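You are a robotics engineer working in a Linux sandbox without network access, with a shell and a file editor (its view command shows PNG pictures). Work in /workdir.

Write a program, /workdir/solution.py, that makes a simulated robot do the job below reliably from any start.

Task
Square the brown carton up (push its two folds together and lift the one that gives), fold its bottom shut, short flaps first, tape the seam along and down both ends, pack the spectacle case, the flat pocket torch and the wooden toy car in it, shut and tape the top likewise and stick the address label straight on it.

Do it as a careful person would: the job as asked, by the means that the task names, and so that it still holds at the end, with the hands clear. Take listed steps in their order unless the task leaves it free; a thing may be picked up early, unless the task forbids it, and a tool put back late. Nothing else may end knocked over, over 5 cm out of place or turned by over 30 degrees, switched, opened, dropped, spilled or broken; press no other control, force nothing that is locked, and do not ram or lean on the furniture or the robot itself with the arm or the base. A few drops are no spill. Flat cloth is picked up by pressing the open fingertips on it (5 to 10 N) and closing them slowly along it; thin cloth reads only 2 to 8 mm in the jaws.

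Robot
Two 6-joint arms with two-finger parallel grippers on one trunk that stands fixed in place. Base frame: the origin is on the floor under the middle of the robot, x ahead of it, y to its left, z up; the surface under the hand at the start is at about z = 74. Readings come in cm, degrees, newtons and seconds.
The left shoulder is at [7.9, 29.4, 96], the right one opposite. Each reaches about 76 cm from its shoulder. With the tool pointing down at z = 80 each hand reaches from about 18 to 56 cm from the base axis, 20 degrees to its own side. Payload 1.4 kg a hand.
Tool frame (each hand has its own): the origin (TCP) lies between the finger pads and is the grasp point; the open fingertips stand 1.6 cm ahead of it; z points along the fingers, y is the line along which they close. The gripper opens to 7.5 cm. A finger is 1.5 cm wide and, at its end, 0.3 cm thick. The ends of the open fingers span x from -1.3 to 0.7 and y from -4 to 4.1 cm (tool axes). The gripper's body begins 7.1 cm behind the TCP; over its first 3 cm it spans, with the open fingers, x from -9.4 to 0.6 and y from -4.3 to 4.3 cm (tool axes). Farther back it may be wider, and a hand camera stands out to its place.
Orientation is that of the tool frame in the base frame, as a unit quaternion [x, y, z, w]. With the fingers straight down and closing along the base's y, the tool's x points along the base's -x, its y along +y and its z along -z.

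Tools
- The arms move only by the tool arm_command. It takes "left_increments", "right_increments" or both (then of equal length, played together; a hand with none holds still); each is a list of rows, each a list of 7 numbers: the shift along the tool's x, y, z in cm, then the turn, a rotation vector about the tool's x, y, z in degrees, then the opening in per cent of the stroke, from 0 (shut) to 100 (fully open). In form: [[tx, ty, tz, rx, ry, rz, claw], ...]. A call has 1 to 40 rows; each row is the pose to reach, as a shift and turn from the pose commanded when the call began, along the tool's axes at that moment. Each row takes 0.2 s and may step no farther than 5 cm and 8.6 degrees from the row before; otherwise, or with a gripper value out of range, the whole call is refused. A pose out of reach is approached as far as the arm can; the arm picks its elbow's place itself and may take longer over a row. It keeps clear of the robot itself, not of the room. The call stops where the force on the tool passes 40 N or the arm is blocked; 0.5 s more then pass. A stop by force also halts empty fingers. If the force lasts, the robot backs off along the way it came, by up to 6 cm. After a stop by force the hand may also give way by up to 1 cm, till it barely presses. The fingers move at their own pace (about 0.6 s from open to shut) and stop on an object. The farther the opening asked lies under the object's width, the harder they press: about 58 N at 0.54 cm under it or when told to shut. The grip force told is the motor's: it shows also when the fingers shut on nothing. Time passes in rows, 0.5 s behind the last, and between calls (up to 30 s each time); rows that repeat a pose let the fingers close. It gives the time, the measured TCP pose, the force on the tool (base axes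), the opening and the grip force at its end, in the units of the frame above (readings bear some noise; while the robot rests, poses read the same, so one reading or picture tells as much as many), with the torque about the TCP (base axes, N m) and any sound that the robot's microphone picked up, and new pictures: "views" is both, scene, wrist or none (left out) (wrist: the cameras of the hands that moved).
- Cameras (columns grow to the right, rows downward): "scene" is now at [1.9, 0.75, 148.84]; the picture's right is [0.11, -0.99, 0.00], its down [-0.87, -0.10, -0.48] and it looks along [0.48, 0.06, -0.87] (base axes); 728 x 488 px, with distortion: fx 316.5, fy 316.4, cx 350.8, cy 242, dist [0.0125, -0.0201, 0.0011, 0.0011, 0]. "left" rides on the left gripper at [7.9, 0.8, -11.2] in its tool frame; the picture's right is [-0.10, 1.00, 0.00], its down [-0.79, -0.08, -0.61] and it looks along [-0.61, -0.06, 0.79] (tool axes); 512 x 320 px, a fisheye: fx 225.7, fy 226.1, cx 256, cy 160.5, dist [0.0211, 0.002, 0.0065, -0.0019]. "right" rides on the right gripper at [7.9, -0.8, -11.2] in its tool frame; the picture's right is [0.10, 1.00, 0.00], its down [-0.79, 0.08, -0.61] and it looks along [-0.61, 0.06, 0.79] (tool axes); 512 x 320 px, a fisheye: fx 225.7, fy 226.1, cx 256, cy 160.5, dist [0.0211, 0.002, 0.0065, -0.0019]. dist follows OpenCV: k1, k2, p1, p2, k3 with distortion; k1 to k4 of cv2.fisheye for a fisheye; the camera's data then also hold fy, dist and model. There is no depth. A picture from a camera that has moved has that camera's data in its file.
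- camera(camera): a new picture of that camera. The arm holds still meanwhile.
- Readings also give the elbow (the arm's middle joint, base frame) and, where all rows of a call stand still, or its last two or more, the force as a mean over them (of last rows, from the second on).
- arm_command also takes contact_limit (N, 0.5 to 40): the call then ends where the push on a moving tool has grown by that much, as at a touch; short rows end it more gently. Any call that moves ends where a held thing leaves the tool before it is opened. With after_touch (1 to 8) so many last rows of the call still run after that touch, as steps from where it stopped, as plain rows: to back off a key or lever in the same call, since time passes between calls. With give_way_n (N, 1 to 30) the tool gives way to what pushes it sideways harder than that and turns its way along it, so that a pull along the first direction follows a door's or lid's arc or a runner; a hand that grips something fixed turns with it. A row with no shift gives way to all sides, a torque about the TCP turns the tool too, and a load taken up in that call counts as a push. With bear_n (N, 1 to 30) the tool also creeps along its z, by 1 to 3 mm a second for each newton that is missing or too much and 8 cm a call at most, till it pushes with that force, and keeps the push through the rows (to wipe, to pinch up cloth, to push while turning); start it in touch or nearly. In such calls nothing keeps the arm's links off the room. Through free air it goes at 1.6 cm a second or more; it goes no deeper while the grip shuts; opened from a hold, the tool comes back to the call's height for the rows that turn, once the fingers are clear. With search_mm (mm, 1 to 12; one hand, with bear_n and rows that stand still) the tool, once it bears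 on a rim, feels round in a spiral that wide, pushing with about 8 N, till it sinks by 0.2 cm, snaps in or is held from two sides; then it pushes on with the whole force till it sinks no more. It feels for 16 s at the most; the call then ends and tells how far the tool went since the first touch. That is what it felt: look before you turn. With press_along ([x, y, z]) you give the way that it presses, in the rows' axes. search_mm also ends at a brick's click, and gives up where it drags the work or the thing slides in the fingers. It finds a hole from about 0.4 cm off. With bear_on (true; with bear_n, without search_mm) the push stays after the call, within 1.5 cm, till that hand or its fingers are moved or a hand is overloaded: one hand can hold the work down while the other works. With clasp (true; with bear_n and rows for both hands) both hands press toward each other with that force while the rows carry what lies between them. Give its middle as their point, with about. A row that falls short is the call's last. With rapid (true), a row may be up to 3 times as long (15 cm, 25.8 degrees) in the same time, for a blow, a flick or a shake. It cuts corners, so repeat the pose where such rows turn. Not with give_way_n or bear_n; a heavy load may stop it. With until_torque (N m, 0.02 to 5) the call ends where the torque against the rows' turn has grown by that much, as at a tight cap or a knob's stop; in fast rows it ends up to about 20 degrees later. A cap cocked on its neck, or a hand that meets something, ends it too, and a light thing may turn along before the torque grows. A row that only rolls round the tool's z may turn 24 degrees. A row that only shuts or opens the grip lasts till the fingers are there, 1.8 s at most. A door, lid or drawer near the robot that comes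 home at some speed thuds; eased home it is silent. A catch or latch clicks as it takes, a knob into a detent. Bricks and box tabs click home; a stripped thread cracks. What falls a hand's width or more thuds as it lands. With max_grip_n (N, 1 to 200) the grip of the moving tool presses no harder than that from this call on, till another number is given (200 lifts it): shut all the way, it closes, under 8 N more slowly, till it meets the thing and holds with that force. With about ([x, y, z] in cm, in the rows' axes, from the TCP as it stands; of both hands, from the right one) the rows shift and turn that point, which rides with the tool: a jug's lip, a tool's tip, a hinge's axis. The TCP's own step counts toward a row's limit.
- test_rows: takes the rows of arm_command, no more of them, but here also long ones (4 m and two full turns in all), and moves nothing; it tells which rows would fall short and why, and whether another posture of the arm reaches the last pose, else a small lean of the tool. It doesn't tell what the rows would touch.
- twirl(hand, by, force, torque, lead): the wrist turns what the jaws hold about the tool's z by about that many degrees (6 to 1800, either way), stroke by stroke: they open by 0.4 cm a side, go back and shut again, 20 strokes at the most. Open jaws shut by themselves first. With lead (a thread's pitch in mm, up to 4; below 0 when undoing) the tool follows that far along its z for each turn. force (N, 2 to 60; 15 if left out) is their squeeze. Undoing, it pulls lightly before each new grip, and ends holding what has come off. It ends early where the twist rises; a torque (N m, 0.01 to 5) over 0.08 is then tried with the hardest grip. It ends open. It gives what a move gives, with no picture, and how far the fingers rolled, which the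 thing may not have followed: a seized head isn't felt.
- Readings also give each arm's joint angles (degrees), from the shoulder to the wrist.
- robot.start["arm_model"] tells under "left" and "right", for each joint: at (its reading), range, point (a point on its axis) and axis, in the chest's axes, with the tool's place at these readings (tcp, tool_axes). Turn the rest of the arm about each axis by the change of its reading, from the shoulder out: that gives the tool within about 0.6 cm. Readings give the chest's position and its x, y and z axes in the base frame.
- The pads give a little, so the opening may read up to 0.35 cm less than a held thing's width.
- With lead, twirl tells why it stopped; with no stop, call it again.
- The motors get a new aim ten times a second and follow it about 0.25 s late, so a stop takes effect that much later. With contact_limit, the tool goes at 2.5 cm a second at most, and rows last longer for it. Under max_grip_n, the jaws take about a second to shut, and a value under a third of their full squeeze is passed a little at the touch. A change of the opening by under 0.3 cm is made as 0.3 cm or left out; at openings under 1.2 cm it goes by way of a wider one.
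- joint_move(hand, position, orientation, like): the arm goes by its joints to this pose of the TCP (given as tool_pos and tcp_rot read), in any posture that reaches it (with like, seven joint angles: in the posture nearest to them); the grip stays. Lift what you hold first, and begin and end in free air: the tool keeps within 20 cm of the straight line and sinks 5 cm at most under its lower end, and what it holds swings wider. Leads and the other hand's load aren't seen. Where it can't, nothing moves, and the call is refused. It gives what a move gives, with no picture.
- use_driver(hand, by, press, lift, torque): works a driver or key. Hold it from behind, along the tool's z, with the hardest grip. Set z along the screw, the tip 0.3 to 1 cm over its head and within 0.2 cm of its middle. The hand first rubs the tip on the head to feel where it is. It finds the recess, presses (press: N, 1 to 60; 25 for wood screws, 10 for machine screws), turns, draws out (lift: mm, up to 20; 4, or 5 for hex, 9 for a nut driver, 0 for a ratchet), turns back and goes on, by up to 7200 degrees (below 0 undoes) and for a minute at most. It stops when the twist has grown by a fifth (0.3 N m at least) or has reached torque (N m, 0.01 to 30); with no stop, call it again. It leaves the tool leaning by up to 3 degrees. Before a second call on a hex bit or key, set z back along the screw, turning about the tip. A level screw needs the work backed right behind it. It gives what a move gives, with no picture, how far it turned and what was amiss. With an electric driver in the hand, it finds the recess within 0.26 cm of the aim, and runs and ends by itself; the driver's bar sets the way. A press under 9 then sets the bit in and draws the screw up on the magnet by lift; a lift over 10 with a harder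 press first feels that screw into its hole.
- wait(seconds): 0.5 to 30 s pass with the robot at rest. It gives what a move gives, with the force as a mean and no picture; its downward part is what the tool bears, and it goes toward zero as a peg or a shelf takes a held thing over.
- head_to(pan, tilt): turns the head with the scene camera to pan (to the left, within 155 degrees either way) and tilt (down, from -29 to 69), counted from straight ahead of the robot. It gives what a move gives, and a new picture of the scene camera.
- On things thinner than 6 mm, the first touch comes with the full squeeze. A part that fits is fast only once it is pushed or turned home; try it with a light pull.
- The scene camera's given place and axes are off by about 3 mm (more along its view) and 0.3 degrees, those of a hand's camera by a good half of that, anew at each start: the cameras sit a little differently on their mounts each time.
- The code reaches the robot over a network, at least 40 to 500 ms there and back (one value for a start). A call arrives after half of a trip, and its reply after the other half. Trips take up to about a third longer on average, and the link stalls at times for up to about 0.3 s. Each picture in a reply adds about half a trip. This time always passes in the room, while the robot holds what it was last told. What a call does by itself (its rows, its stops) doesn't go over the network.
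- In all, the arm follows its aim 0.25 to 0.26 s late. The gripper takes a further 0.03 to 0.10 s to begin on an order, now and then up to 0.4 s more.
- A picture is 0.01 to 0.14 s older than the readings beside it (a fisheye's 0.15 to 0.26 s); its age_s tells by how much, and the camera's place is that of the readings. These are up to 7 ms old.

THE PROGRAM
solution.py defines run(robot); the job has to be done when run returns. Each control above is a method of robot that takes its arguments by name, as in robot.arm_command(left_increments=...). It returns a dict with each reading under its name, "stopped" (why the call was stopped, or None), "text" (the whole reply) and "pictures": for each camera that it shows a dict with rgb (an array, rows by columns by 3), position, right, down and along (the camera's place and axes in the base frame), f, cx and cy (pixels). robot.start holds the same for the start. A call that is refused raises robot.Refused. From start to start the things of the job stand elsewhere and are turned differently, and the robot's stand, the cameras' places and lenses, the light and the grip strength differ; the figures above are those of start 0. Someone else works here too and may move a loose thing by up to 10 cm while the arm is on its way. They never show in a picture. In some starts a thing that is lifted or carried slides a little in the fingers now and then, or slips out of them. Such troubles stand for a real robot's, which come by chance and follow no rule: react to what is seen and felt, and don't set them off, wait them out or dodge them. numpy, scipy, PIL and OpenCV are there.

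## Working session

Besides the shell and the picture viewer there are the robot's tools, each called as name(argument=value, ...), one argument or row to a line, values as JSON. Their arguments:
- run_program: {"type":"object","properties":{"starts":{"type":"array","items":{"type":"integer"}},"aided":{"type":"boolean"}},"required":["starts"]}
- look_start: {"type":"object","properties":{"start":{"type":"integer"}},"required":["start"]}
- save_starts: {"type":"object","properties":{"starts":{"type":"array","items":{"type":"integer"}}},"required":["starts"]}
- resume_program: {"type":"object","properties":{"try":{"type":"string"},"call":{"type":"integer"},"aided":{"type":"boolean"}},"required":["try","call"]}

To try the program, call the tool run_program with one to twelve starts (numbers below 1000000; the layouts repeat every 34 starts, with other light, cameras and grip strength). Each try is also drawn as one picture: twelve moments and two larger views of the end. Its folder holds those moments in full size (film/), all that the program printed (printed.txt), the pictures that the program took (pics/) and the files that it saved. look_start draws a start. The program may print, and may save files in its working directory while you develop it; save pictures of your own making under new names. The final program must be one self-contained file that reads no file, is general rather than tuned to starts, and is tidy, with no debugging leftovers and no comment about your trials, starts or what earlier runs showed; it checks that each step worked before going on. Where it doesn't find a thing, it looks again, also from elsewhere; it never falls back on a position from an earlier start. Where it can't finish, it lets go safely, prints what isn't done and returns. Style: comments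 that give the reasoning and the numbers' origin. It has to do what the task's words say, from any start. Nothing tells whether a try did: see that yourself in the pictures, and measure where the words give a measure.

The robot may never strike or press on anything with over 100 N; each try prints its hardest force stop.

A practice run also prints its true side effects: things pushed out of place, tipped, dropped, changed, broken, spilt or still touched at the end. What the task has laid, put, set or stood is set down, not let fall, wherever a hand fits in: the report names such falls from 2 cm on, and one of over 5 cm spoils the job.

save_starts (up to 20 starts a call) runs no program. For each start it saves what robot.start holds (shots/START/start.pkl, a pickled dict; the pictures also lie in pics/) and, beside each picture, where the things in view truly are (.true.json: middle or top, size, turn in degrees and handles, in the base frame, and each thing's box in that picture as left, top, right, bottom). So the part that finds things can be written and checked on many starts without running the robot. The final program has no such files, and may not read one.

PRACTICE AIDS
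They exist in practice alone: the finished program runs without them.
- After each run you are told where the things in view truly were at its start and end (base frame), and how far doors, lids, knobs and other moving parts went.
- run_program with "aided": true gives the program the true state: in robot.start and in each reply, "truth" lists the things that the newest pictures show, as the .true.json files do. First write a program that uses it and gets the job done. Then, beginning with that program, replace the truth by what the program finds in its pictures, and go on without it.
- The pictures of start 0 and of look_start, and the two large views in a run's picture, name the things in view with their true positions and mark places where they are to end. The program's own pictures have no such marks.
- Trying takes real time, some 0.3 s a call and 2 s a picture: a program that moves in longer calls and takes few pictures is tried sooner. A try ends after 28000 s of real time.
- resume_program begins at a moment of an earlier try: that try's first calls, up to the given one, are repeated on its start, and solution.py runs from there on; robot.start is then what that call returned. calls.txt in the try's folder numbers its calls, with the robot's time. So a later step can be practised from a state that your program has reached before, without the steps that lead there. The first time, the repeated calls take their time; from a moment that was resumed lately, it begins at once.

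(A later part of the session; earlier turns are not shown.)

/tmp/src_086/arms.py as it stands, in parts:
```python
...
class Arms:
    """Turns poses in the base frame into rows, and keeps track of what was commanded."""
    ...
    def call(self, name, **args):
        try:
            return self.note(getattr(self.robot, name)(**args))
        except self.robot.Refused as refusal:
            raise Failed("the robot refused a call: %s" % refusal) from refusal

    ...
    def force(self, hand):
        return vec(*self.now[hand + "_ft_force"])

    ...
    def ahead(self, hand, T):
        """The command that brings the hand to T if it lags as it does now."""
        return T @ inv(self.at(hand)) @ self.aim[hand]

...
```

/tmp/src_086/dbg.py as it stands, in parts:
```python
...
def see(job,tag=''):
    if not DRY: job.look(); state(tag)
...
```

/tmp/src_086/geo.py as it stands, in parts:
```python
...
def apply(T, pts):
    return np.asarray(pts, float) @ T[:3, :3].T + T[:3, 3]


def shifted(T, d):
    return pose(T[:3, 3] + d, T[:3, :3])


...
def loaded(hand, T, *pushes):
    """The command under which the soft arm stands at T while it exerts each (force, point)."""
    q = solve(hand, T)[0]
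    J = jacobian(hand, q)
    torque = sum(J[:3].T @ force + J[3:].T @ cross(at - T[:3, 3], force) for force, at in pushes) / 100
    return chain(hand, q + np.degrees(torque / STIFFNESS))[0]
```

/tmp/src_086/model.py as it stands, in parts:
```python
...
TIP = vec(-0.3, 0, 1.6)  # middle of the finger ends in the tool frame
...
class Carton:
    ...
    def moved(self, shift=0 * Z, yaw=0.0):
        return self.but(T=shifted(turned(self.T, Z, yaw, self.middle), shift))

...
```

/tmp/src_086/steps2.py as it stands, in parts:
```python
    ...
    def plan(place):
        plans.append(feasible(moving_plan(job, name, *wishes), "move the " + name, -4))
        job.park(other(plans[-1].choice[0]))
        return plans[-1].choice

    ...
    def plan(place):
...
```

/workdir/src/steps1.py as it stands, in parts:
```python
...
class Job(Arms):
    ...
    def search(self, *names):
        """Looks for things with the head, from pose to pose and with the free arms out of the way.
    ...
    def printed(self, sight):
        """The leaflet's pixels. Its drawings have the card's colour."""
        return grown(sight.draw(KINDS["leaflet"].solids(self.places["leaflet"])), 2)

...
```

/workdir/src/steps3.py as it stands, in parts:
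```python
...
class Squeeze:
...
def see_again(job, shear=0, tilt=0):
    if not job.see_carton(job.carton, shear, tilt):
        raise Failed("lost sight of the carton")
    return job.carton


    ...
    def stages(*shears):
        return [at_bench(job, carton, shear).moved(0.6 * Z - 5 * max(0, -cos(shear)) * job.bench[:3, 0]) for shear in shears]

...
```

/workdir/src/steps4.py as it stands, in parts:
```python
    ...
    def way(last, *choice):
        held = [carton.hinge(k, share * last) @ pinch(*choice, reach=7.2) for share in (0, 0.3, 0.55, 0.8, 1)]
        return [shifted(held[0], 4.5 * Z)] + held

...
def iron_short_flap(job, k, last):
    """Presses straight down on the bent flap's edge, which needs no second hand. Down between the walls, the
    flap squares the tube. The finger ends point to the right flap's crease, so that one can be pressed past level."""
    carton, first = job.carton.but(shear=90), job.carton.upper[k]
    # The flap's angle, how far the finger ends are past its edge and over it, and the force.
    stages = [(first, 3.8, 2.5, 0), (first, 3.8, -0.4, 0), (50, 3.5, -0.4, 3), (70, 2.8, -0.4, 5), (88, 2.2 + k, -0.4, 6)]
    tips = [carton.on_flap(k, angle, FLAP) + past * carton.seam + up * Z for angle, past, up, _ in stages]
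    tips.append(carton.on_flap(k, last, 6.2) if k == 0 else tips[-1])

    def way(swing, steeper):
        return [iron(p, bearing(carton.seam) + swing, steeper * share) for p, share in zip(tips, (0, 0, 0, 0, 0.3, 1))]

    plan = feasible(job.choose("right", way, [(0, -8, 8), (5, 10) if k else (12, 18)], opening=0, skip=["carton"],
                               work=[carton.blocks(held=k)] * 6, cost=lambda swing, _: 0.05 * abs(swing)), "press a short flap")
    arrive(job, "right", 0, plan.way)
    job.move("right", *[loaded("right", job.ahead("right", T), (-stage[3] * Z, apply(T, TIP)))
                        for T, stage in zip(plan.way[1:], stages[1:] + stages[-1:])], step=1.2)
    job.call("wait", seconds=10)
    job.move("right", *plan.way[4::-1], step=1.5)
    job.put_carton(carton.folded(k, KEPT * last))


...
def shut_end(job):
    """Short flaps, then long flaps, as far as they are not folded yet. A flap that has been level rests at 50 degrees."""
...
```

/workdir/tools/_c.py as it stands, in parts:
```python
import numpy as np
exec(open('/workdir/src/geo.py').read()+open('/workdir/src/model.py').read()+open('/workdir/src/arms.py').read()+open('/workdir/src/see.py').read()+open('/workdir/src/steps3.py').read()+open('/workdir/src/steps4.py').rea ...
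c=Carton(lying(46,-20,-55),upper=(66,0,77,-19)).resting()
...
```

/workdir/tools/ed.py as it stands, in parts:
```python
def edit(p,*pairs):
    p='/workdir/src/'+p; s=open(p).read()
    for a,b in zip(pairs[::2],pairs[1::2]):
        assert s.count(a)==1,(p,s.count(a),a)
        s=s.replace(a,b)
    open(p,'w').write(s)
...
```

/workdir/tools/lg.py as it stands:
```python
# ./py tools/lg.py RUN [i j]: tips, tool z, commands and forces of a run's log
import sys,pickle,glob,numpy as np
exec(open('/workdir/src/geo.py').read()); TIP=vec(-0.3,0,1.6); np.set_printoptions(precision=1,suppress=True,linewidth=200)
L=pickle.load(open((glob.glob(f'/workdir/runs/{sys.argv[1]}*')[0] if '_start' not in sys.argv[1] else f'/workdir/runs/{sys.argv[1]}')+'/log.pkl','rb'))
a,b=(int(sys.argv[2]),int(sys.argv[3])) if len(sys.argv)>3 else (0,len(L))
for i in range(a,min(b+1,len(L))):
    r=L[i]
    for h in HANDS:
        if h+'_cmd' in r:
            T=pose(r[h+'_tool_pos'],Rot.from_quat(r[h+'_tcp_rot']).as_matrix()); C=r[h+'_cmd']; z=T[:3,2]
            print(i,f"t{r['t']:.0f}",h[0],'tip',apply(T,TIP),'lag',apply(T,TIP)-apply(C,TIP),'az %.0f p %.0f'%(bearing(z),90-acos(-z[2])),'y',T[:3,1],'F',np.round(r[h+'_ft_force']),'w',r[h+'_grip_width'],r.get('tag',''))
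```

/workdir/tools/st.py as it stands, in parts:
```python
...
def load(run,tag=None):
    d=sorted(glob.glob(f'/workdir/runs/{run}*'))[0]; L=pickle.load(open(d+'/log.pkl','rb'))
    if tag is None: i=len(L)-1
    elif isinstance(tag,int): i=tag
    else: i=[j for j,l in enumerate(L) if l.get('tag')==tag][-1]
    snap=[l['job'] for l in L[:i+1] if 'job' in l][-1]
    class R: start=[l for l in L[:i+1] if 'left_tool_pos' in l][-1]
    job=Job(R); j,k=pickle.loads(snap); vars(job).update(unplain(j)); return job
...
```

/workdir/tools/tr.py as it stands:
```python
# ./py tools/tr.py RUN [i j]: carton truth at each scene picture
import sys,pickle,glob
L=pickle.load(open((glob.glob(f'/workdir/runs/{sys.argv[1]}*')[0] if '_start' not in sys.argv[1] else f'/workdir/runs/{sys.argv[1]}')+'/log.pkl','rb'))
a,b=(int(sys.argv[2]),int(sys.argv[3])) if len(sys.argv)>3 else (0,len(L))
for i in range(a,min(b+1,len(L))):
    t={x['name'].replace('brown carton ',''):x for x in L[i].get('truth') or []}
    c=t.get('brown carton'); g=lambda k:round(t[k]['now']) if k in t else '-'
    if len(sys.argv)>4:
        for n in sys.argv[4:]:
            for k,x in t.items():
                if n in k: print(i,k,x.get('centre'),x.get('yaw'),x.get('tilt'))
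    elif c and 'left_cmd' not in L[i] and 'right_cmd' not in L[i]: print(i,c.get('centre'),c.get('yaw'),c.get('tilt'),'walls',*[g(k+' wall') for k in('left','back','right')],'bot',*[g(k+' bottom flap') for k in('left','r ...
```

View /tmp/m.png

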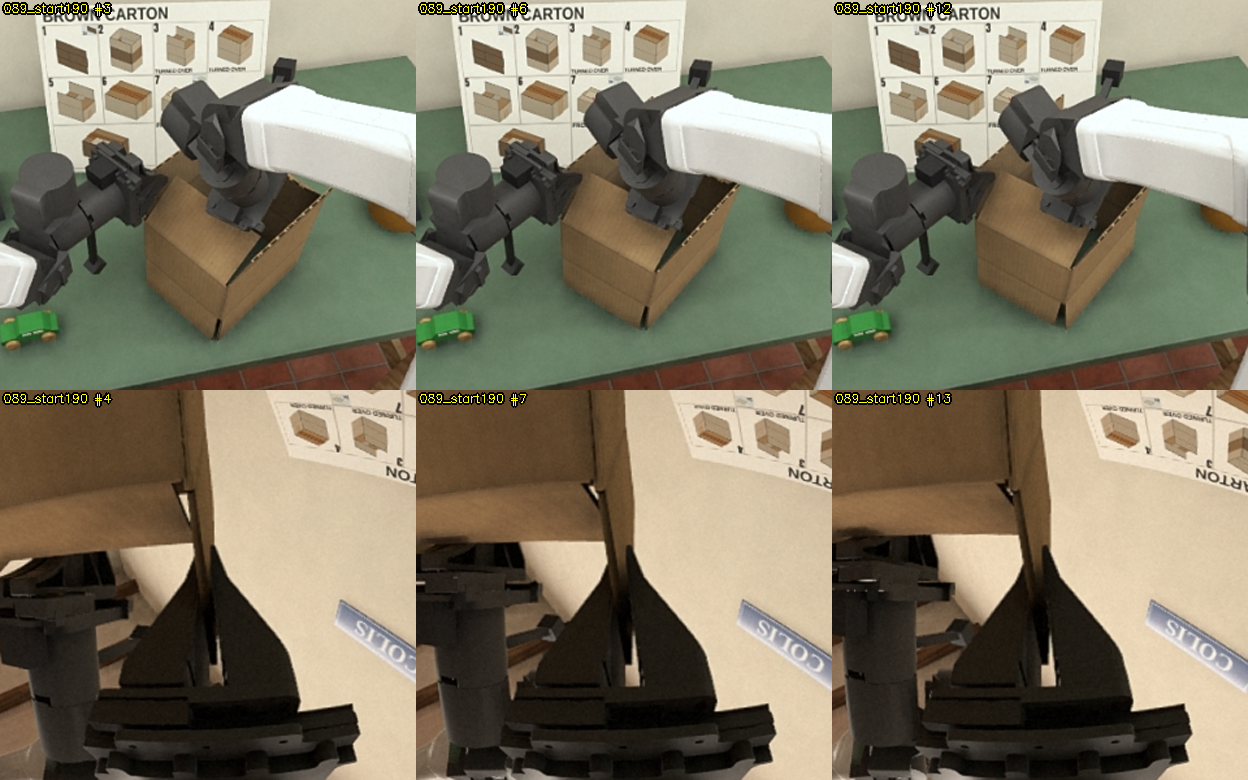

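```bash
cd /workdir; ./py tools/lg.py 086_start190 218 242 | cut -c1-125; ./py tools/tr.py 086_start190 215 242 | cut -c1-110; cat > /tmp/a.py <<'E'
import pickle,glob,re
for d in sorted(glob.glob('/workdir/runs/08[1-6]_start*')):
    try: L=pickle.load(open(d+'/log.pkl','rb'))
    except Exception: continue
    out=[]
    for i,l in enumerate(L):
        if l.get('tag')=='spread_near_flap':
            t=next((m['truth'] for m in L[i:i+4] if m.get('truth')),None)
            if t:
                fl=[(x['name'].split()[2][0],x) for x in t if 'flap' in x['name'] and x['name'].split()[2] in('left','right') and x.get('middle',[0,0,0])[2]>90]
                fl.sort(key=lambda e:e[1]['middle'][1])
                out.append('/'.join('%.0f'%next(v for k,v in x.items() if 'turn' in k and isinstance(v,(int,float))) for _,x in fl))
    print(d[14:],out,end='; ')
E
./py /tmp/a.py
```

```text
219 t393 r tip [ 52.8 -33.  107.3] lag [-0.  -0.1  0.1] az -55 p 54 y [-0.8 -0.6 -0. ] F [0. 0. 1.] w 0.0 
220 t394 r tip [ 52.7 -32.9 101. ] lag [-0.1  0.  -0.2] az -56 p 54 y [-0.8 -0.6 -0. ] F [4. 0. 1.] w 0.0 
222 t399 r tip [ 50.8 -31.   92.5] lag [ 2.6 -2.7  4. ] az -54 p 56 y [-0.8 -0.5 -0. ] F [ 1. -2. 16.] w 0.0 
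224 t412 r tip [ 52.8 -33.  101.4] lag [-0.  -0.1  0.2] az -56 p 54 y [-0.8 -0.6 -0. ] F [-2. -0. -1.] w 0.0 iron_short_flap
226 t419 r tip [ 37.9 -15.  108.1] lag [-0.1 -0.1 -0.2] az 40 p 50 y [-0.7  0.8 -0. ] F [ 1. -0.  1.] w 7.5 
227 t420 r tip [ 38.  -15.  102.2] lag [-0.  -0.1 -0.2] az 40 p 50 y [-0.7  0.8 -0. ] F [1. 1. 2.] w 7.5 
229 t421 r tip [ 38. -15.  98.] lag [-0.1 -0.2 -0.1] az 41 p 50 y [-0.7  0.8  0. ] F [0. 1. 1.] w 7.5 
230 t423 r tip [ 38.1 -15.   98. ] lag [-0.  -0.2 -0.1] az 42 p 50 y [-0.7  0.7  0. ] F [-2. -0.  0.] w 0.25 
231 t427 r tip [ 41.2 -18.6  95.7] lag [ 0.  -0.1 -0.1] az 83 p 30 y [-0.4  0.5  0.8] F [-2.  2.  1.] w 0.25 
233 t439 r tip [ 40.  -17.2  97.1] lag [ 0.  -0.2 -0.1] az 70 p 43 y [-0.6  0.7  0.5] F [ 2. -1.  2.] w 0.25 
234 t440 r tip [ 39.9 -17.2  97.1] lag [-0.1 -0.1 -0.2] az 70 p 43 y [-0.6  0.7  0.5] F [ 2. -0.  0.] w 3.46 
235 t441 r tip [ 41.7 -19.1 101.9] lag [-0.  -0.  -0.1] az 69 p 43 y [-0.6  0.7  0.5] F [-2.  1. -1.] w 3.46 bend_short_flap
237 t450 r tip [ 44.  -21.7 104.4] lag [-0.  -0.1 -0. ] az -49 p 54 y [-0.8 -0.6 -0. ] F [-1.  0. -0.] w 0.0 
238 t451 r tip [ 43.9 -21.6 101.5] lag [-0.1  0.   0.1] az -50 p 54 y [-0.8 -0.6 -0. ] F [2. 1. 1.] w 0.0 
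240 t454 r tip [ 46.9 -24.5  90.7] lag [ 0.  -0.   0.1] az -51 p 62 y [-0.8 -0.6  0. ] F [-2. -1.  2.] w 0.0 
242 t467 r tip [ 43.9 -21.7 101.1] lag [-0.1 -0.  -0.3] az -50 p 54 y [-0.8 -0.6  0. ] F [-0. -0. -1.] w 0.0 iron_short_flap
218 [37.8, -29.3, 87.1] -47.0 90 walls 85 95 85 bot 0 30 1 -3 top - 1 1 0 
221 [37.8, -29.3, 87.1] -47.0 90 walls 85 95 85 bot 0 30 1 -3 top - 1 1 0 
223 [37.3, -29.1, 87.1] -48.0 90 walls 87 93 87 bot 0 77 1 -5 top - 1 1 0 
225 [37.0, -28.8, 87.1] -48.0 90 walls 86 94 86 bot 0 45 1 -5 top - 1 1 0 
228 [37.0, -28.8, 87.1] -48.0 90 walls 86 94 86 bot 0 45 1 -5 top -1 - 1 0 
232 [39.9, -29.3, 87.2] -43.0 88 walls 83 97 83 bot 49 45 -4 -5 top -1 - 1 0 
236 [39.8, -29.2, 87.1] -41.0 90 walls 83 97 83 bot 27 45 -1 -5 top -1 - 0 0 
239 [39.8, -29.2, 87.1] -41.0 90 walls 83 97 83 bot 27 45 -1 -5 top -1 - 0 0 
241 [38.6, -28.8, 87.1] -47.0 90 walls 88 92 88 bot 89 45 -2 -5 top - 1 0 2 
081_start39 []; 081_start43 []; 081_start46 []; 081_start55 ['', '']; 081_start56 ['', '']; 081_start57 ['', '']; 081_start58 ['', '']; 081_start59 ['', '']; 081_start60 ['', '']; 081_start61 ['', '']; 081_start62 ['', '']; 081_start63 ['', '']; 082_start64 ['', '']; 082_start65 ['', '']; 082_start66 ['']; 082_start67 ['', '']; 082_start68 ['']; 082_start70 ['']; 082_start71 ['']; 082_start74 ['']; 082_start75 ['', '']; 082_start77 []; 082_start80 ['']; 082_start90 ['', '']; 083_start100 ['', '']; 083_start102 ['', '']; 083_start104 ['', '']; 083_start105 ['', '']; 083_start108 ['', '']; 083_start110 []; 083_start111 ['']; 083_start113 ['', '']; 083_start114 ['', '']; 083_start115 ['', '']; 083_start116 ['']; 083_start124 ['', '']; 084_start137 ['', '']; 084_start140 ['']; 084_start144 ['', '']; 084_start145 []; 084_start146 ['', '']; 084_start148 []; 084_start150 [''];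 084_start151 ['', '']; 084_start152 ['']; 084_start153 ['', '']; 084_start154 ['', '']; 084_start168 ['']; 085_start150 ['']; 086_start140 ['', '']; 086_start144 ['']; 086_start145 []; 086_start148 []; 086_start150 ['', '']; 086_start152 ['', '']; 086_start168 ['', '']; 086_start188 ['', '']; 086_start189 ['', '']; 086_start190 ['', '', '', '']; 086_start194 ['', '']; 086_start199 ['', '']; 
```

```bash
cd /workdir; cat > /tmp/e.py <<'E'
exec(open('/workdir/tools/ed.py').read())
edit('steps4.py','''    job.move("right", *[loaded("right", job.ahead("right", T), (-stage[3] * Z, apply(T, TIP)))
                        for T, stage in zip(plan.way[1:], stages[1:] + stages[-1:])], step=1.2)
    job.call("wait", seconds=10)
''','''    free = job.force("right")[2]
    commands = [loaded("right", job.ahead("right", T), (-stage[3] * Z, apply(T, TIP)))
                for T, stage in zip(plan.way[1:], stages[1:] + stages[-1:])]
    job.move("right", *commands, step=1.2, hold=2)
    # If the tube is 5 degrees off square, the flap's corner may land on a wall. It drops in when it is dragged sideways.
    for aside in (1.5, -1.5, 3, -3, 0):
        if TRACE: print("   short flap", k, len(LOG) - 1, "%.0f" % (job.force("right")[2] - free))
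        if job.force("right")[2] - free < 9:
            break
        job.move("right", shifted(commands[-1], aside * carton.across), step=0.7, hold=2)
    job.call("wait", seconds=10)
''')
E
python3 /tmp/e.py; cat > src/e52.py <<'E'
TRACE=1
_m=Arms.move
def move(job,hand,*way,**k):
    _m(job,hand,*way,**k); see(job)
def main(job):
    KEEP['plans']=True
    Arms.move=move
    iron_short_flap(job,0,115); see_again(job)
    Arms.move=_m
    shut_end(job)
E
cat > /tmp/a.py <<'E'
import pickle,glob,re,numpy as np
for d in sorted(glob.glob('/workdir/runs/08[1-6]_start*')):
    try: L=pickle.load(open(d+'/log.pkl','rb'))
    except Exception: continue
    print(d[14:],[round(L[i-2]['right_ft_force'][2]-L[i-4]['right_ft_force'][2]) for i,l in enumerate(L) if l.get('tag')=='iron_short_flap'],end='; ')
E
./py /tmp/a.py; ./build e52 086_start190 218
```

```text
081_start39 []; 081_start43 []; 081_start46 []; 081_start55 [5, 0, 2, 1]; 081_start56 [7, 1, 5, 1]; 081_start57 [5, 0, 3, 1]; 081_start58 [5, 3, 4, 2]; 081_start59 [4, 0, 3, 1]; 081_start60 [3, 0, 4, 1]; 081_start61 [3, 1, 4, 0]; 081_start62 [5, 2, 3, 0]; 081_start63 [3, 0, 3, 1]; 082_start64 [4, 3, 3, 2]; 082_start65 [7, 1, 4, 2]; 082_start66 [3, 2]; 082_start67 [3, 1, 2, 1]; 082_start68 [7, 1]; 082_start70 [6, 0]; 082_start71 [3, 2]; 082_start74 [2, 1]; 082_start75 [5, 1, 4, -1]; 082_start77 [4, -1]; 082_start80 [5, 2]; 082_start90 [8, 0, 4, 1]; 083_start100 [3, 1, 5, 2]; 083_start102 [7, 0, 4, 0]; 083_start104 [7, 1, 4, 0]; 083_start105 [4, 0, 3, 1]; 083_start108 [3, 3, 2, 0]; 083_start110 []; 083_start111 [3, 3]; 083_start113 [5, 1, 2, 1]; 083_start114 [6, 1, 3, 1]; 083_start115 [3, 0, 2, 1]; 083_start116 [3, 1]; 083_start124 [7, 0, 2, 0]; 084_start137 [4, 1, 2, 1]; 084_start140 [2, 2]; 084_start144 [4, 0]; 084_start145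 []; 084_start146 [5, 1, 2, 1]; 084_start148 []; 084_start150 [2, 1]; 084_start151 [4, 0, 2, 1]; 084_start152 [3, 1]; 084_start153 [6, 1, 4, 0]; 084_start154 [4, 1, 2, 1]; 084_start168 [4, 1]; 085_start150 []; 086_start140 [3, 0, 3, 2]; 086_start144 [5, 0]; 086_start145 []; 086_start148 []; 086_start150 [3, 2, 5, 0]; 086_start152 [3, 0, 4, 1]; 086_start168 [3, 1, 3, 1]; 086_start188 [3, 1, 2, 0]; 086_start189 [4, 0, 2, -1]; 086_start190 [15, 1]; 086_start194 [3, 2, 2, -1]; 086_start199 [2, -1, 1, 1]; resume try 086_start190 call 218 (logidx 218)
```

resume_program(
  try="086_start190",
  call=218,
  aided=true,
)

```text
start 190: the program ran to its end; ended at 631 s after 101 calls; force stops 0; side effects: none; picture: runs/090_start190/film.png
truly, at the start (base frame, cm): brown carton middle [47.2, -10.7, 74.2], turned -68.0 degrees; spectacle case middle [44.3, 32.7, 75.7], turned 171.0 degrees; brown carton inside top [43.0, -12.4, 82.3], turned -68.0 degrees; flat pocket torch middle [54.4, 11.1, 75.5], turned 143.0 degrees; wooden toy car middle [40.5, 12.3, 75.9], turned 93.0 degrees; address label middle [67.2, 21.6, 81.5], turned -82.0 degrees; brown carton left bottom flap middle [37.9, -11.2, 74.8], turned to 0.0 degrees (shut 90.0, open 0.0); brown carton front bottom flap middle [38.7, -14.2, 74.2], turned to 0.0 degrees (shut 90.0, open 0.0); brown carton left wall middle [46.0, -7.9, 74.8], turned to 2.0 degrees (shut 90.0, open 0.0); brown carton back bottom flap middle [44.8, -29.0, 75.1], turned to 0.0 degrees (shut 90.0, open 0.0); label feeder middle [69.8, 22.0, 77.7], turned -82.0 degrees; brown carton left top flap middle [54.1, -4.6, 74.8], turned to 0.0 degrees (shut 90.0, open 0.0); brown carton front top flap middle [55.6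, -7.2, 74.2], turned to 0.0 degrees (shut 90.0, open 0.0); brown carton back wall middle [53.3, -25.5, 75.1], turned to 178.0 degrees (shut 90.0, open 0.0); brown carton back top flap middle [61.7, -22.0, 75.1], turned to 0.0 degrees (shut 90.0, open 0.0)
truly, at the end (base frame, cm): brown carton middle [53.6, -13.0, 74.9], turned -66.0 degrees; spectacle case middle [44.3, 32.7, 75.7], turned 171.0 degrees; brown carton inside top [50.1, -14.5, 83.4], turned -66.0 degrees; flat pocket torch middle [54.4, 11.1, 75.5], turned 143.0 degrees; wooden toy car middle [40.5, 12.3, 75.9], turned 93.0 degrees; address label middle [67.2, 21.6, 81.5], turned -82.0 degrees; brown carton back bottom flap middle [47.7, -18.6, 92.6], turned to -14.0 degrees (shut 90.0, open 0.0); brown carton left bottom flap middle [45.3, -9.7, 82.9], turned to 58.0 degrees (shut 90.0, open 0.0); brown carton back wall middle [55.8, -14.9, 91.0], turned to 99.6 degrees (shut 90.0, open 0.0); brown carton left wall middle [50.1, -3.7, 83.0], turned to 80.4 degrees (shut 90.0, open 0.0); brown carton right bottom flap middle [51.3, -24.7, 83.9], turned to 43.1 degrees (shut 90.0, open 0.0); brown carton back top flap middle [64.1, -11.1, 90.3], turned to 0.2 degrees (shut 90.0, open 0.0); brown carton left top flap middle [58.1, -0.2, 82.3], turned to 1.4 degrees (shut 90.0, open 0.0); brown carton front bottom flap middle [45.4, -16.7, 74.7], turned to -12.0 degrees (shut 90.0, open 0.0); brown carton front top flap middle [61.9, -9.2, 74.3], turned to 2.2 degrees (shut 90.0, open 0.0)
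truly, parts that move: brown carton left bottom flap turns from 90 (shut) to 0 (open) degrees: 0 at the start, -3.7 to 99.6 on the way, 58 at the end; brown carton front bottom flap turns from 90 (shut) to 0 (open) degrees: 0 at the start, -37.3 to 3 on the way, -12 at the end; brown carton left wall turns from 90 (shut) to 0 (open) degrees: 2 at the start, 2 to 127.8 on the way, 80.4 at the end; brown carton back bottom flap turns from 90 (shut) to 0 (open) degrees: 0 at the start, -35.6 to 5.7 on the way, -14 at the end; brown carton left top flap turns from 90 (shut) to 0 (open) degrees: 0 at the start, -1.5 to 1.5 on the way, 1.4 at the end; brown carton front top flap turns from 90 (shut) to 0 (open) degrees: 0 at the start, -5.3 to 11.2 on the way, 2.2 at the end; brown carton back wall turns from 90 (shut) to 0 (open) degrees: 178 at the start, 52.2 to 178 on the way, 99.6 at the end; brown carton back top flap turns from 90 (shut) to 0 (open) degrees: 0 at the start, -0.3 to 4.9 on the way, 0.2 at the end
```

```bash
cd /workdir; cat runs/090_start190/printed.txt | cut -c1-170
```

```text
  plan 2.4 press a short flap (-8, 12) r q5=-104@0=2.8
   TRUTH  [37.8, -29.3, 87.1] -47.0 90 walls 85 95 85 bot 0 30 1 -3 top - 1 1 0
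   seen [ 45.4 -24.9  87. ] -47 91 moved [-0.4 -1.7] err [ 1.7 -1.2 -0. ] 0 true shear [84.7] tilt 90
  plan -0.1 press a short flap (-8, 12) r q5=-116@0=0.3
   TRUTH  [37.8, -29.3, 87.1] -47.0 90 walls 85 95 85 bot 0 30 1 -3 top - 1 1 0
   seen [ 45.4 -24.9  87. ] -47 91 moved [-0. -0.] err [ 1.7 -1.2 -0. ] 0 true shear [84.7] tilt 90
   TRUTH  [37.3, -28.8, 87.1] -48.0 90 walls 87 93 87 bot 0 77 1 -5 top - 1 1 0
   short flap 0 10 17
   TRUTH  [37.4, -28.8, 87.1] -48.0 90 walls 87 93 87 bot 0 77 1 -5 top - 1 0 1
   short flap 0 12 14
   TRUTH  [37.3, -28.8, 87.1] -48.0 90 walls 87 93 87 bot 0 78 1 -5 top - 1 1 1
   short flap 0 14 16
   TRUTH  [37.7, -28.4, 87.1] -48.0 90 walls 87 93 87 bot 0 77 1 -6 top - 1 -3 5
   short flap 0 16 16
   TRUTH  [37.2, -28.8, 87.1] -48.0 90 walls 87 93 87 bot 0 77 1 -6 top - 1 2 0
   short flap 0 18 16
   TRUTH  [37.3, -28.8, 87.1] -48.0 90 walls 87 93 87 bot 0 77 1 -6 top - 1 2 1
   TRUTH  [37.1, -28.6, 87.1] -48.0 90 walls 87 93 87 bot 0 45 1 -6 top - 1 2 1
   TRUTH  [37.1, -28.6, 87.1] -48.0 90 walls 87 93 87 bot 0 45 1 -6 top - 1 2 1
== iron_short_flap #24 t428 cpu2
   seen [ 44.4 -23.8  87. ] -48 90 moved [-1.1  1. ] err [ 1.2 -0.7 -0. ] 0 true shear [87.3] tilt 90
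   seen [ 44.4 -23.8  87. ] -49 90 moved [0.  0.1] err [ 1.1 -0.5 -0. ] -1 true shear [87.3] tilt 90
   clasp 2.2 lacking 2.8 nearer 0.0 give 0.17
   clasp 2.2 lacking -1.8 nearer 0.5 give 0.17
   seen [ 46.6 -24.   87. ] -53 90 moved [ 0.6 -1. ] err [ 1.6 -1.4 -0. ] 0 true shear [83.0] tilt 90
   TRUTH  [38.5, -27.5, 87.1] -53.0 90 walls 83 97 83 bot 0 45 1 -6 top -1 1 0 -
== slide_to #36 t461 cpu4
  plan 1.5 bend a short flap (55, 1.5, -30, -1) r q3=79@5=1.6
   seen [ 46.6 -24.   87. ] -52 90 moved [-0.  -0.1] err [ 1.6 -1.5 -0. ] 1 true shear [83.0] tilt 90
   TRUTH  [41.5, -28.5, 87.1] -46.0 90 walls 83 97 83 bot 30 45 -1 -6 top -1 - 1 2
== bend_short_flap #48 t499 cpu5
   seen [ 48.8 -23.9  87. ] -47 84 moved [2.2 0. ] err [ 0.9 -0.5 -0. ] -1 true shear [83.4] tilt 90
  plan 2.1 press a short flap (-8, 10) r work6/ball13@4=2.5
   seen [ 48.7 -23.9  87. ] -47 84 moved [-0.1  0. ] err [ 0.8 -0.4 -0. ] -1 true shear [83.4] tilt 90
   short flap 2 54 3
   TRUTH  [39.9, -27.6, 87.1] -50.0 90 walls 87 93 87 bot 46 - -2 -6 top -1 1 1 1
== iron_short_flap #57 t528 cpu6
   seen [ 47.3 -23.2  87. ] -50 90 moved [-1.5  0.7] err [ 1.1 -0.8 -0. ] 0 true shear [86.7] tilt 90
  plan 1.6 take a long flap (8, 30, 1) r work10/ball4@2=2.1
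   seen [ 47.4 -23.1  87. ] -50 90 moved [0.  0.1] err [ 1.2 -0.7 -0. ] 0 true shear [86.7] tilt 90
   seen [ 46.7 -22.8  87. ] -48 90 moved [-0.6  0.4] err [ 0.9 -0.4 -0.2] 0 true shear [89.4] tilt 90
  plan 2.0 take a long flap by its end (9.0, 90) l q3=-69@4=3.7
   seen [ 46.1 -22.9  87. ] -56 90 moved [0.1 0.1] err [ 1.  -0.5 -0. ] 0 true shear [88.6] tilt 90
   TRUTH  [38.9, -26.7, 87.1] -57.0 90 walls 90 90 90 bot 46 44 -16 -1 top -1 - -2 1
== spread_near_flap #76 t563 cpu8
   seen [ 46.4 -22.7  87. ] -57 90 moved [0.3 0.3] err [ 0.7 -0.4 -0. ] 0 true shear [90.0] tilt 90
  plan 0.0 hold the short flaps (8, 0, 3) r mate@1=0.2
   TRUTH  [38.7, -26.9, 87.2] -57.0 90 walls 89 91 89 bot 95 - -16 -1 top -1 1 1 0
== hold_short_flaps #82 t582 cpu9
   seen [ 48.1 -11.4  88.2] -102 90 moved [ 2.1 11.6] err [ 2.4 -0.1 14.6] -36 true shear [80.4] tilt 4
   carton not seen
FAILED Failed('lost sight of the carton') ['shut_end:2473', 'shut_far_flap:2447', 'bend_long_flap:2304', 'see_again:1815']
                                                                                                                                                                          
```

```bash
cd /workdir; echo 218 > runs/090_start190/offset; ./py tools/lg.py 090_start190 76 101 | cut -c1-130; ./py tools/tr.py 090_start190 76 101 | cut -c1-110; ./py tools/lg.py 086_start190 376 388 | cut -c1-130;
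```

```text
78 t565 l tip [ 48.6 -12.7  98.7] lag [ 0.2 -0.1  0.1] az -57 p -0 y [ 0.8  0.5 -0. ] F [1. 1. 2.] w 0.27 
80 t578 r tip [ 45.7 -27.5 102.9] lag [-0.1 -0.1 -0.1] az -49 p 54 y [-0.8 -0.7 -0. ] F [-0. -1.  1.] w 0.0 
81 t582 r tip [ 46.8 -28.8  91.4] lag [ 0.5 -0.2  0.6] az -50 p 55 y [-0.7 -0.7  0. ] F [1. 0. 3.] w 0.0 
83 t584 l tip [ 45.2 -15.   99.5] lag [-0.4 -0.5  2.1] az -58 p -4 y [0.8 0.5 0.4] F [-2. 10. 14.] w 0.97 
84 t586 r tip [ 45.9 -27.5 102.6] lag [ 0.  -0.1 -0.4] az -49 p 54 y [-0.8 -0.7  0. ] F [ 0. -0. -1.] w 0.0 
85 t594 r tip [  9.3 -54.5 102.2] lag [-0.2 -0.1 -0.1] az -82 p 80 y [ 1.   0.1 -0. ] F [-1.  2. -2.] w 0.0 
86 t597 l tip [ 43.6 -15.9  96.3] lag [-0.1 -0.2  1.9] az -58 p -4 y [0.3 0.3 0.9] F [-2.  0.  2.] w 0.27 
88 t610 l tip [ 45.6 -14.7  99.5] lag [ 0.3 -0.   2.3] az -57 p -5 y [0.6 0.5 0.6] F [-1. -1.  1.] w 0.27 
89 t610 l tip [ 45.8 -14.5 100. ] lag [0.2 0.1 0.5] az -57 p -6 y [0.6 0.5 0.7] F [ 1. -0.  0.] w 0.27 
90 t612 l tip [ 45.7 -14.6  99.5] lag [0.1 0.1 0. ] az -57 p -5 y [0.6 0.5 0.6] F [-1.  1. -1.] w 4.45 
91 t613 l tip [ 41.1 -11.2 101.3] lag [ 0.1 -0.1 -0. ] az -57 p 7 y [0.7 0.4 0.6] F [ 2. -1. -1.] w 4.45 
93 t615 l tip [ 41.2 -11.2 101.2] lag [ 0.1 -0.1 -0.1] az -57 p 7 y [0.7 0.3 0.6] F [ 0. -1. -1.] w 5.96 
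94 t617 l tip [ 38.4 -10.6 104.2] lag [ 0.1 -0.1  0.1] az -57 p 7 y [0.7 0.3 0.6] F [ 1. -1. -0.] w 5.96 
76 [38.9, -26.7, 87.1] -57.0 90 walls 90 90 90 bot 46 44 -16 -1 top -1 - -2 1 spread_near_flap
77 [38.9, -26.7, 87.1] -57.0 90 walls 90 90 90 bot 46 44 -16 -1 top -1 - -2 1 
79 [38.7, -26.8, 87.2] -57.0 90 walls 89 91 89 bot 46 44 -16 -1 top -1 - 0 0 
82 [38.7, -26.9, 87.2] -57.0 90 walls 89 91 89 bot 95 - -16 -1 top -1 1 1 0 hold_short_flaps
87 [53.1, -16.7, 76.0] -53.0 11 walls 89 91 89 bot 58 - -16 -11 top 2 1 5 0 
92 [53.6, -13.0, 74.9] -66.0 4 walls 80 100 80 bot 58 43 -12 -14 top 1 - 2 0 
95 [53.6, -13.0, 74.9] -66.0 4 walls 80 100 80 bot 58 43 -12 -14 top 1 - 2 0 
96 [53.6, -13.0, 74.9] -66.0 4 walls 80 100 80 bot 58 43 -12 -14 top 1 - 2 0 
97 [53.6, -13.0, 74.9] -66.0 4 walls 80 100 80 bot 58 43 -12 -14 top 1 - 2 0 
98 [53.6, -13.0, 74.9] -66.0 4 walls 80 100 80 bot 58 43 -12 -14 top 1 - 2 0 
99 [53.6, -13.0, 74.9] -66.0 4 walls 80 100 80 bot 58 43 -12 -14 top 1 - 2 0 
100 [53.6, -13.0, 74.9] -66.0 4 walls 80 100 80 bot 58 43 -12 -14 top 1 - 2 0 
101 [53.6, -13.0, 74.9] -66.0 4 walls 80 100 - bot 58 - -12 -14 top 1 - 2 0 
377 t778 r tip [ 45.3 -27.6 103. ] lag [-0.1  0.   0. ] az -43 p 53 y [-0.8 -0.5 -0.2] F [ 2.  1. -0.] w 0.0 
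378 t781 r tip [ 46.1 -29.5  91.7] lag [ 0.6 -0.2  1.1] az -45 p 54 y [-0.8 -0.6 -0.1] F [ 1.  1. 14.] w 0.0 hold_short_flaps
379 t784 l tip [ 45.4 -13.6  99.2] lag [0.  0.1 1.1] az -54 p -3 y [0.7 0.6 0.4] F [4. 8. 8.] w 0.9 
380 t786 r tip [ 45.4 -27.8 102.9] lag [-0.  -0.2 -0.1] az -43 p 53 y [-0.8 -0.5 -0.2] F [-1. -1. -2.] w 0.0 
381 t793 r tip [  9.3 -54.6 102.3] lag [-0.1 -0.2 -0.1] az -82 p 80 y [ 1.   0.1 -0. ] F [ 0. -0.  1.] w 0.0 
382 t795 l tip [ 42.2 -15.9  96.4] lag [-0.9 -0.7  1.3] az -59 p -3 y [0.3 0.2 0.9] F [-1.  0.  3.] w 0.27 
384 t808 l tip [ 44.6 -14.3  99.4] lag [-0.5 -0.4  1.5] az -57 p -4 y [0.6 0.5 0.6] F [-1. -1.  3.] w 0.27 
385 t810 l tip [ 44.5 -14.2  97.7] lag [-0.6 -0.3 -0.2] az -57 p -1 y [0.7 0.4 0.6] F [ 1. -0.  0.] w 3.49 
386 t811 l tip [41.6 -9.6 97.2] lag [-0.5 -0.3 -0.6] az -57 p 12 y [0.7 0.3 0.6] F [ 1. -1. -1.] w 3.49 
387 t818 l tip [  9.3  54.4 102.2] lag [-0.2  0.  -0.1] az 83 p 80 y [-1.   0.1  0. ] F [0. 2. 2.] w 3.49 
```

```bash
cd /workdir; cat > /tmp/a.py <<'E'
import glob,re
for d in sorted(glob.glob('/workdir/runs/08[1-6]_start*')):
    L=open(d+'/printed.txt').read().split('\n'); out=[]
    def sh(i,step):
        while 0<=i<len(L):
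            m=re.search(r'\] -?\d+ (\d+) moved.*true shear \[([\d.]+)\]',L[i])
            if m: return '%s(%s)'%(round(float(m[2])),m[1])
            i+=step
    n=0
    for i,l in enumerate(L):
        if l.startswith('== set_square'): out.append('sq '+str(sh(i,-1)))
        if l.startswith('== iron_short_flap') and n<2: out.append('%s>%s'%(sh(i,-1),sh(i,1))); n+=1
    if out: print(d[14:].replace('_start',':'),' '.join(out),end=' | ')
E
python3 /tmp/a.py
```

```text
081:55 sq 91(93) 89(91)>88(90) 89(89)>89(90) | 081:56 sq 92(94) 92(94)>90(90) 88(89)>88(90) | 081:57 sq 88(88) 87(87)>88(90) 86(86)>87(90) | 081:58 sq 94(95) 93(95)>91(90) 90(91)>89(90) | 081:59 sq 93(93) 92(92)>90(90) 88(88)>88(90) | 081:60 sq 92(91) 89(88)>89(90) 88(87)>88(90) | 081:61 sq 91(92) 88(89)>88(90) 89(89)>89(90) | 081:62 sq 88(89) 86(87)>88(90) 88(88)>87(90) | 081:63 sq 89(90) 89(90)>89(90) 90(90)>89(90) | 082:64 sq 91(92) 86(87)>88(90) 89(89)>89(90) | 082:65 sq 90(91) 87(88)>88(90) 87(87)>87(90) | 082:66 sq 89(89) 88(89)>88(90) 89(88)>89(90) | 082:67 sq 94(95) 91(92)>90(90) 87(88)>88(90) | 082:68 sq 94(95) 89(91)>88(90) 88(88)>88(90) | 082:70 sq 92(92) 91(92)>88(90) 88(88)>88(90) | 082:71 sq 91(91) 87(88)>88(90) 89(89)>88(90) | 082:74 sq 90(91) 87(87)>88(90) 89(89)>89(90) | 082:75 sq 91(91) 90(91)>88(90) 88(87)>88(90) | 082:77 sq 86(89) 83(85)>88(90) 88(89)>87(90) | 082:80 sq 92(93) 88(90)>88(90) 86(86)>88(90) | 082:90 sq 89(90) 86(87)>88(90) 87(88)>87(90) | 083:100 sq 90(92) 90(91)>89(90) 89(90)>89(90) | 083:102 sq 92(93) 87(87)>88(90) 87(88)>88(90) | 083:104 sq 92(93) 90(91)>89(90) 88(89)>88(90) | 083:105 sq 88(88) 84(85)>88(90) 87(87)>87(90) | 083:108 sq 89(91) 86(88)>88(90) 89(90)>88(90) | 083:111 sq 90(92) 73(74)>88(90) 86(86)>87(90) | 083:113 sq 94(95) 90(92)>89(90) 87(88)>88(90) | 083:114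 sq 89(91) 87(89)>88(90) 87(88)>88(90) | 083:115 sq 94(95) 91(92)>90(90) 90(90)>90(90) | 083:116 sq 91(91) 89(89)>89(90) 89(89)>89(90) | 083:124 sq 90(91) 86(87)>88(90) 88(88)>88(90) | 084:137 sq 90(90) 89(89)>88(90) 87(87)>87(90) | 084:140 sq 92(92) 89(89)>88(90) 90(89)>88(90) | 084:144 sq 91(92) 90(92)>89(90) 88(90)>88(90) | 084:146 sq 90(90) 88(88)>88(90) 88(87)>88(90) | 084:150 sq 90(91) 88(90)>88(90) 89(89)>89(90) | 084:151 sq 92(93) 88(88)>88(90) 89(89)>88(90) | 084:152 sq 88(88) 85(86)>88(90) 87(87)>87(90) | 084:153 sq 92(92) 87(87)>88(90) 87(87)>88(90) | 084:154 sq 91(92) 90(90)>88(90) 87(87)>88(90) | 084:168 sq 90(90) 88(89)>88(90) 88(88)>88(90) | 086:140 sq 92(92) 89(89)>88(90) 90(89)>88(90) | 086:144 sq 88(89) 86(86)>88(90) 87(87)>87(90) | 086:150 sq 89(90) 88(88)>88(90) 89(89)>88(90) | 086:152 sq 90(90) 86(86)>88(90) 88(88)>88(90) | 086:168 sq 90(90) 89(90)>88(90) 89(90)>89(90) | 086:188 sq 89(90) 88(90)>88(90) 87(87)>87(90) | 086:189 sq 88(89) 87(88)>88(90) 87(88)>87(90) | 086:190 sq 88(91) 85(88)>86(90) 83(83)>87(90) | 086:194 sq 92(93) 92(92)>89(90) 90(90)>89(90) | 086:199 sq 90(91) 89(90)>88(90) 86(86)>87(90) | 
```

```bash
cd /workdir; ./py tools/tr.py 086_start190 186 218 | cut -c1-110; ./py tools/lg.py 086_start190 198 207 | cut -c1-125;  cat > /tmp/a.py <<'E'
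import pickle,glob,re,numpy as np
out=[]
for d in sorted(glob.glob('/workdir/runs/08[1-6]_start*')):
    try: L=pickle.load(open(d+'/log.pkl','rb'))
    except Exception: continue
    for i,l in enumerate(L[:-1]):
        if l.get('tag')=='hold_short_flaps':
            m=next(m for m in L[i+1:] if 'left_cmd' in m)
            out.append((round(float(np.linalg.norm(m['left_ft_force']))),m['left_grip_width'],d[14:]))
print(sorted(out)[-12:],len(out),np.median([o[0] for o in out]))
E
./py /tmp/a.py
```

```text
191 [36.5, -16.7, 87.9] -57.0 92 walls 52 128 52 bot 0 0 1 -8 top -1 1 - 0 
193 [35.7, -17.3, 87.2] -55.0 90 walls 52 128 52 bot 0 0 1 -7 top -1 1 - 0 
196 [35.7, -17.3, 87.2] -55.0 90 walls 51 129 51 bot 0 0 1 -7 top -1 1 - 0 
200 [44.9, -30.6, 88.1] -54.0 93 walls 128 52 128 bot 0 0 0 -3 top - 1 1 0 
207 [37.8, -27.1, 87.1] -55.0 90 walls 88 92 88 bot 0 0 1 -3 top - 1 1 0 set_square
210 [37.8, -27.1, 87.1] -55.0 90 walls 88 92 88 bot 0 0 1 -3 top - 1 1 0 
214 [38.6, -28.6, 87.4] -49.0 91 walls 87 93 87 bot 0 55 1 -3 top - 1 1 2 
218 [37.8, -29.3, 87.1] -47.0 90 walls 85 95 85 bot 0 30 1 -3 top - 1 1 0 
198 t328 r tip [ 40.8 -23.4  96.4] lag [ 0.  -0.  -0.1] az -57 p 75 y [ 0.8  0.5 -0. ] F [-1. -0.  1.] w 0.25 
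199 t334 l tip [ 49.7 -13.9  99.3] lag [ 0.3  0.  -0.1] az -58 p 30 y [ 0.8  0.6 -0.1] F [ 3. -4.  1.] w 0.27 
199 t334 r tip [ 50.3 -37.2  97.1] lag [-0.3  0.  -0. ] az -59 p 75 y [ 0.8  0.5 -0. ] F [-4.  1. -2.] w 0.25 
201 t348 l tip [ 50.4 -17.6  99.1] lag [ 0.1 -0.3  0.3] az -54 p 29 y [0.8 0.6 0. ] F [ 2. -2.  2.] w 0.27 
201 t348 r tip [ 42.8 -33.5  96.4] lag [-0.1 -0.3 -0.1] az -59 p 74 y [ 0.8  0.5 -0. ] F [1. 0. 0.] w 0.25 
202 t350 l tip [ 50.5 -17.6  99.1] lag [ 0.1 -0.2  0.3] az -54 p 29 y [0.8 0.6 0. ] F [ 0. -1.  0.] w 3.46 
203 t351 l tip [ 50.4 -17.4 104.5] lag [-0.  -0.   0.2] az -54 p 29 y [0.8 0.6 0. ] F [-4.  4. -1.] w 3.46 
204 t352 r tip [ 42.8 -33.4  96.4] lag [-0.1 -0.2 -0.1] az -59 p 74 y [ 0.8  0.5 -0. ] F [-0.  0. -1.] w 3.46 
205 t353 r tip [ 42.9 -33.5 102. ] lag [-0.1 -0.2  0. ] az -58 p 74 y [ 0.8  0.5 -0. ] F [-2. -1. -2.] w 3.46 
206 t360 l tip [  9.5  54.7 102.3] lag [ 0.1  0.3 -0. ] az 80 p 80 y [-1.   0.1 -0. ] F [1. 1. 1.] w 3.46 
[(6, 0.29, '086_start152'), (7, 0.24, '081_start58'), (7, 0.25, '081_start60'), (7, 0.25, '082_start67'), (7, 0.25, '083_start104'), (7, 0.25, '083_start124'), (7, 0.26, '081_start55'), (7, 0.26, '082_start64'), (7, 0.27, '086_start144'), (7, 0.29, '083_start108'), (11, 0.38, '081_start61'), (12, 0.9, '086_start190')] 89 3.0
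```

```bash
cd /workdir; cat > /tmp/a.py <<'E'
import glob,re,numpy as np
R=[]
for d in sorted(glob.glob('/workdir/runs/0[78]*_start*')):
    try: L=open(d+'/printed.txt').read().split('\n')
    except: continue
    for i,l in enumerate(L):
        if l.startswith('== set_square'):
            v=[]
            for j in range(i-1,max(0,i-8),-1):
                m=re.search(r'\] -?\d+ (\d+) moved.*true shear \[([\d.]+)\]',L[j])
                if L[j].startswith('=='): break
                if m: v.append(float(m[2]))
            if len(v)>1: R.append((v[1],v[0]))
R=np.array(R); print(len(R),np.polyfit(*R.T,1)); 
for a in range(36,80,4): 
    s=R[(R[:,0]>=a)&(R[:,0]<a+4)]
    if len(s): print(a,len(s),s[:,1].mean().round(1),s[:,1].std().round(1))
E
./py /tmp/a.py
```

```text
113 [-8.45059678e-03  9.03725527e+01]
40 1 85.3 0.0
44 3 88.7 2.6
48 11 89.8 2.1
52 15 90.6 1.9
56 58 90.1 2.1
60 24 89.3 2.0
64 1 89.1 0.0
```

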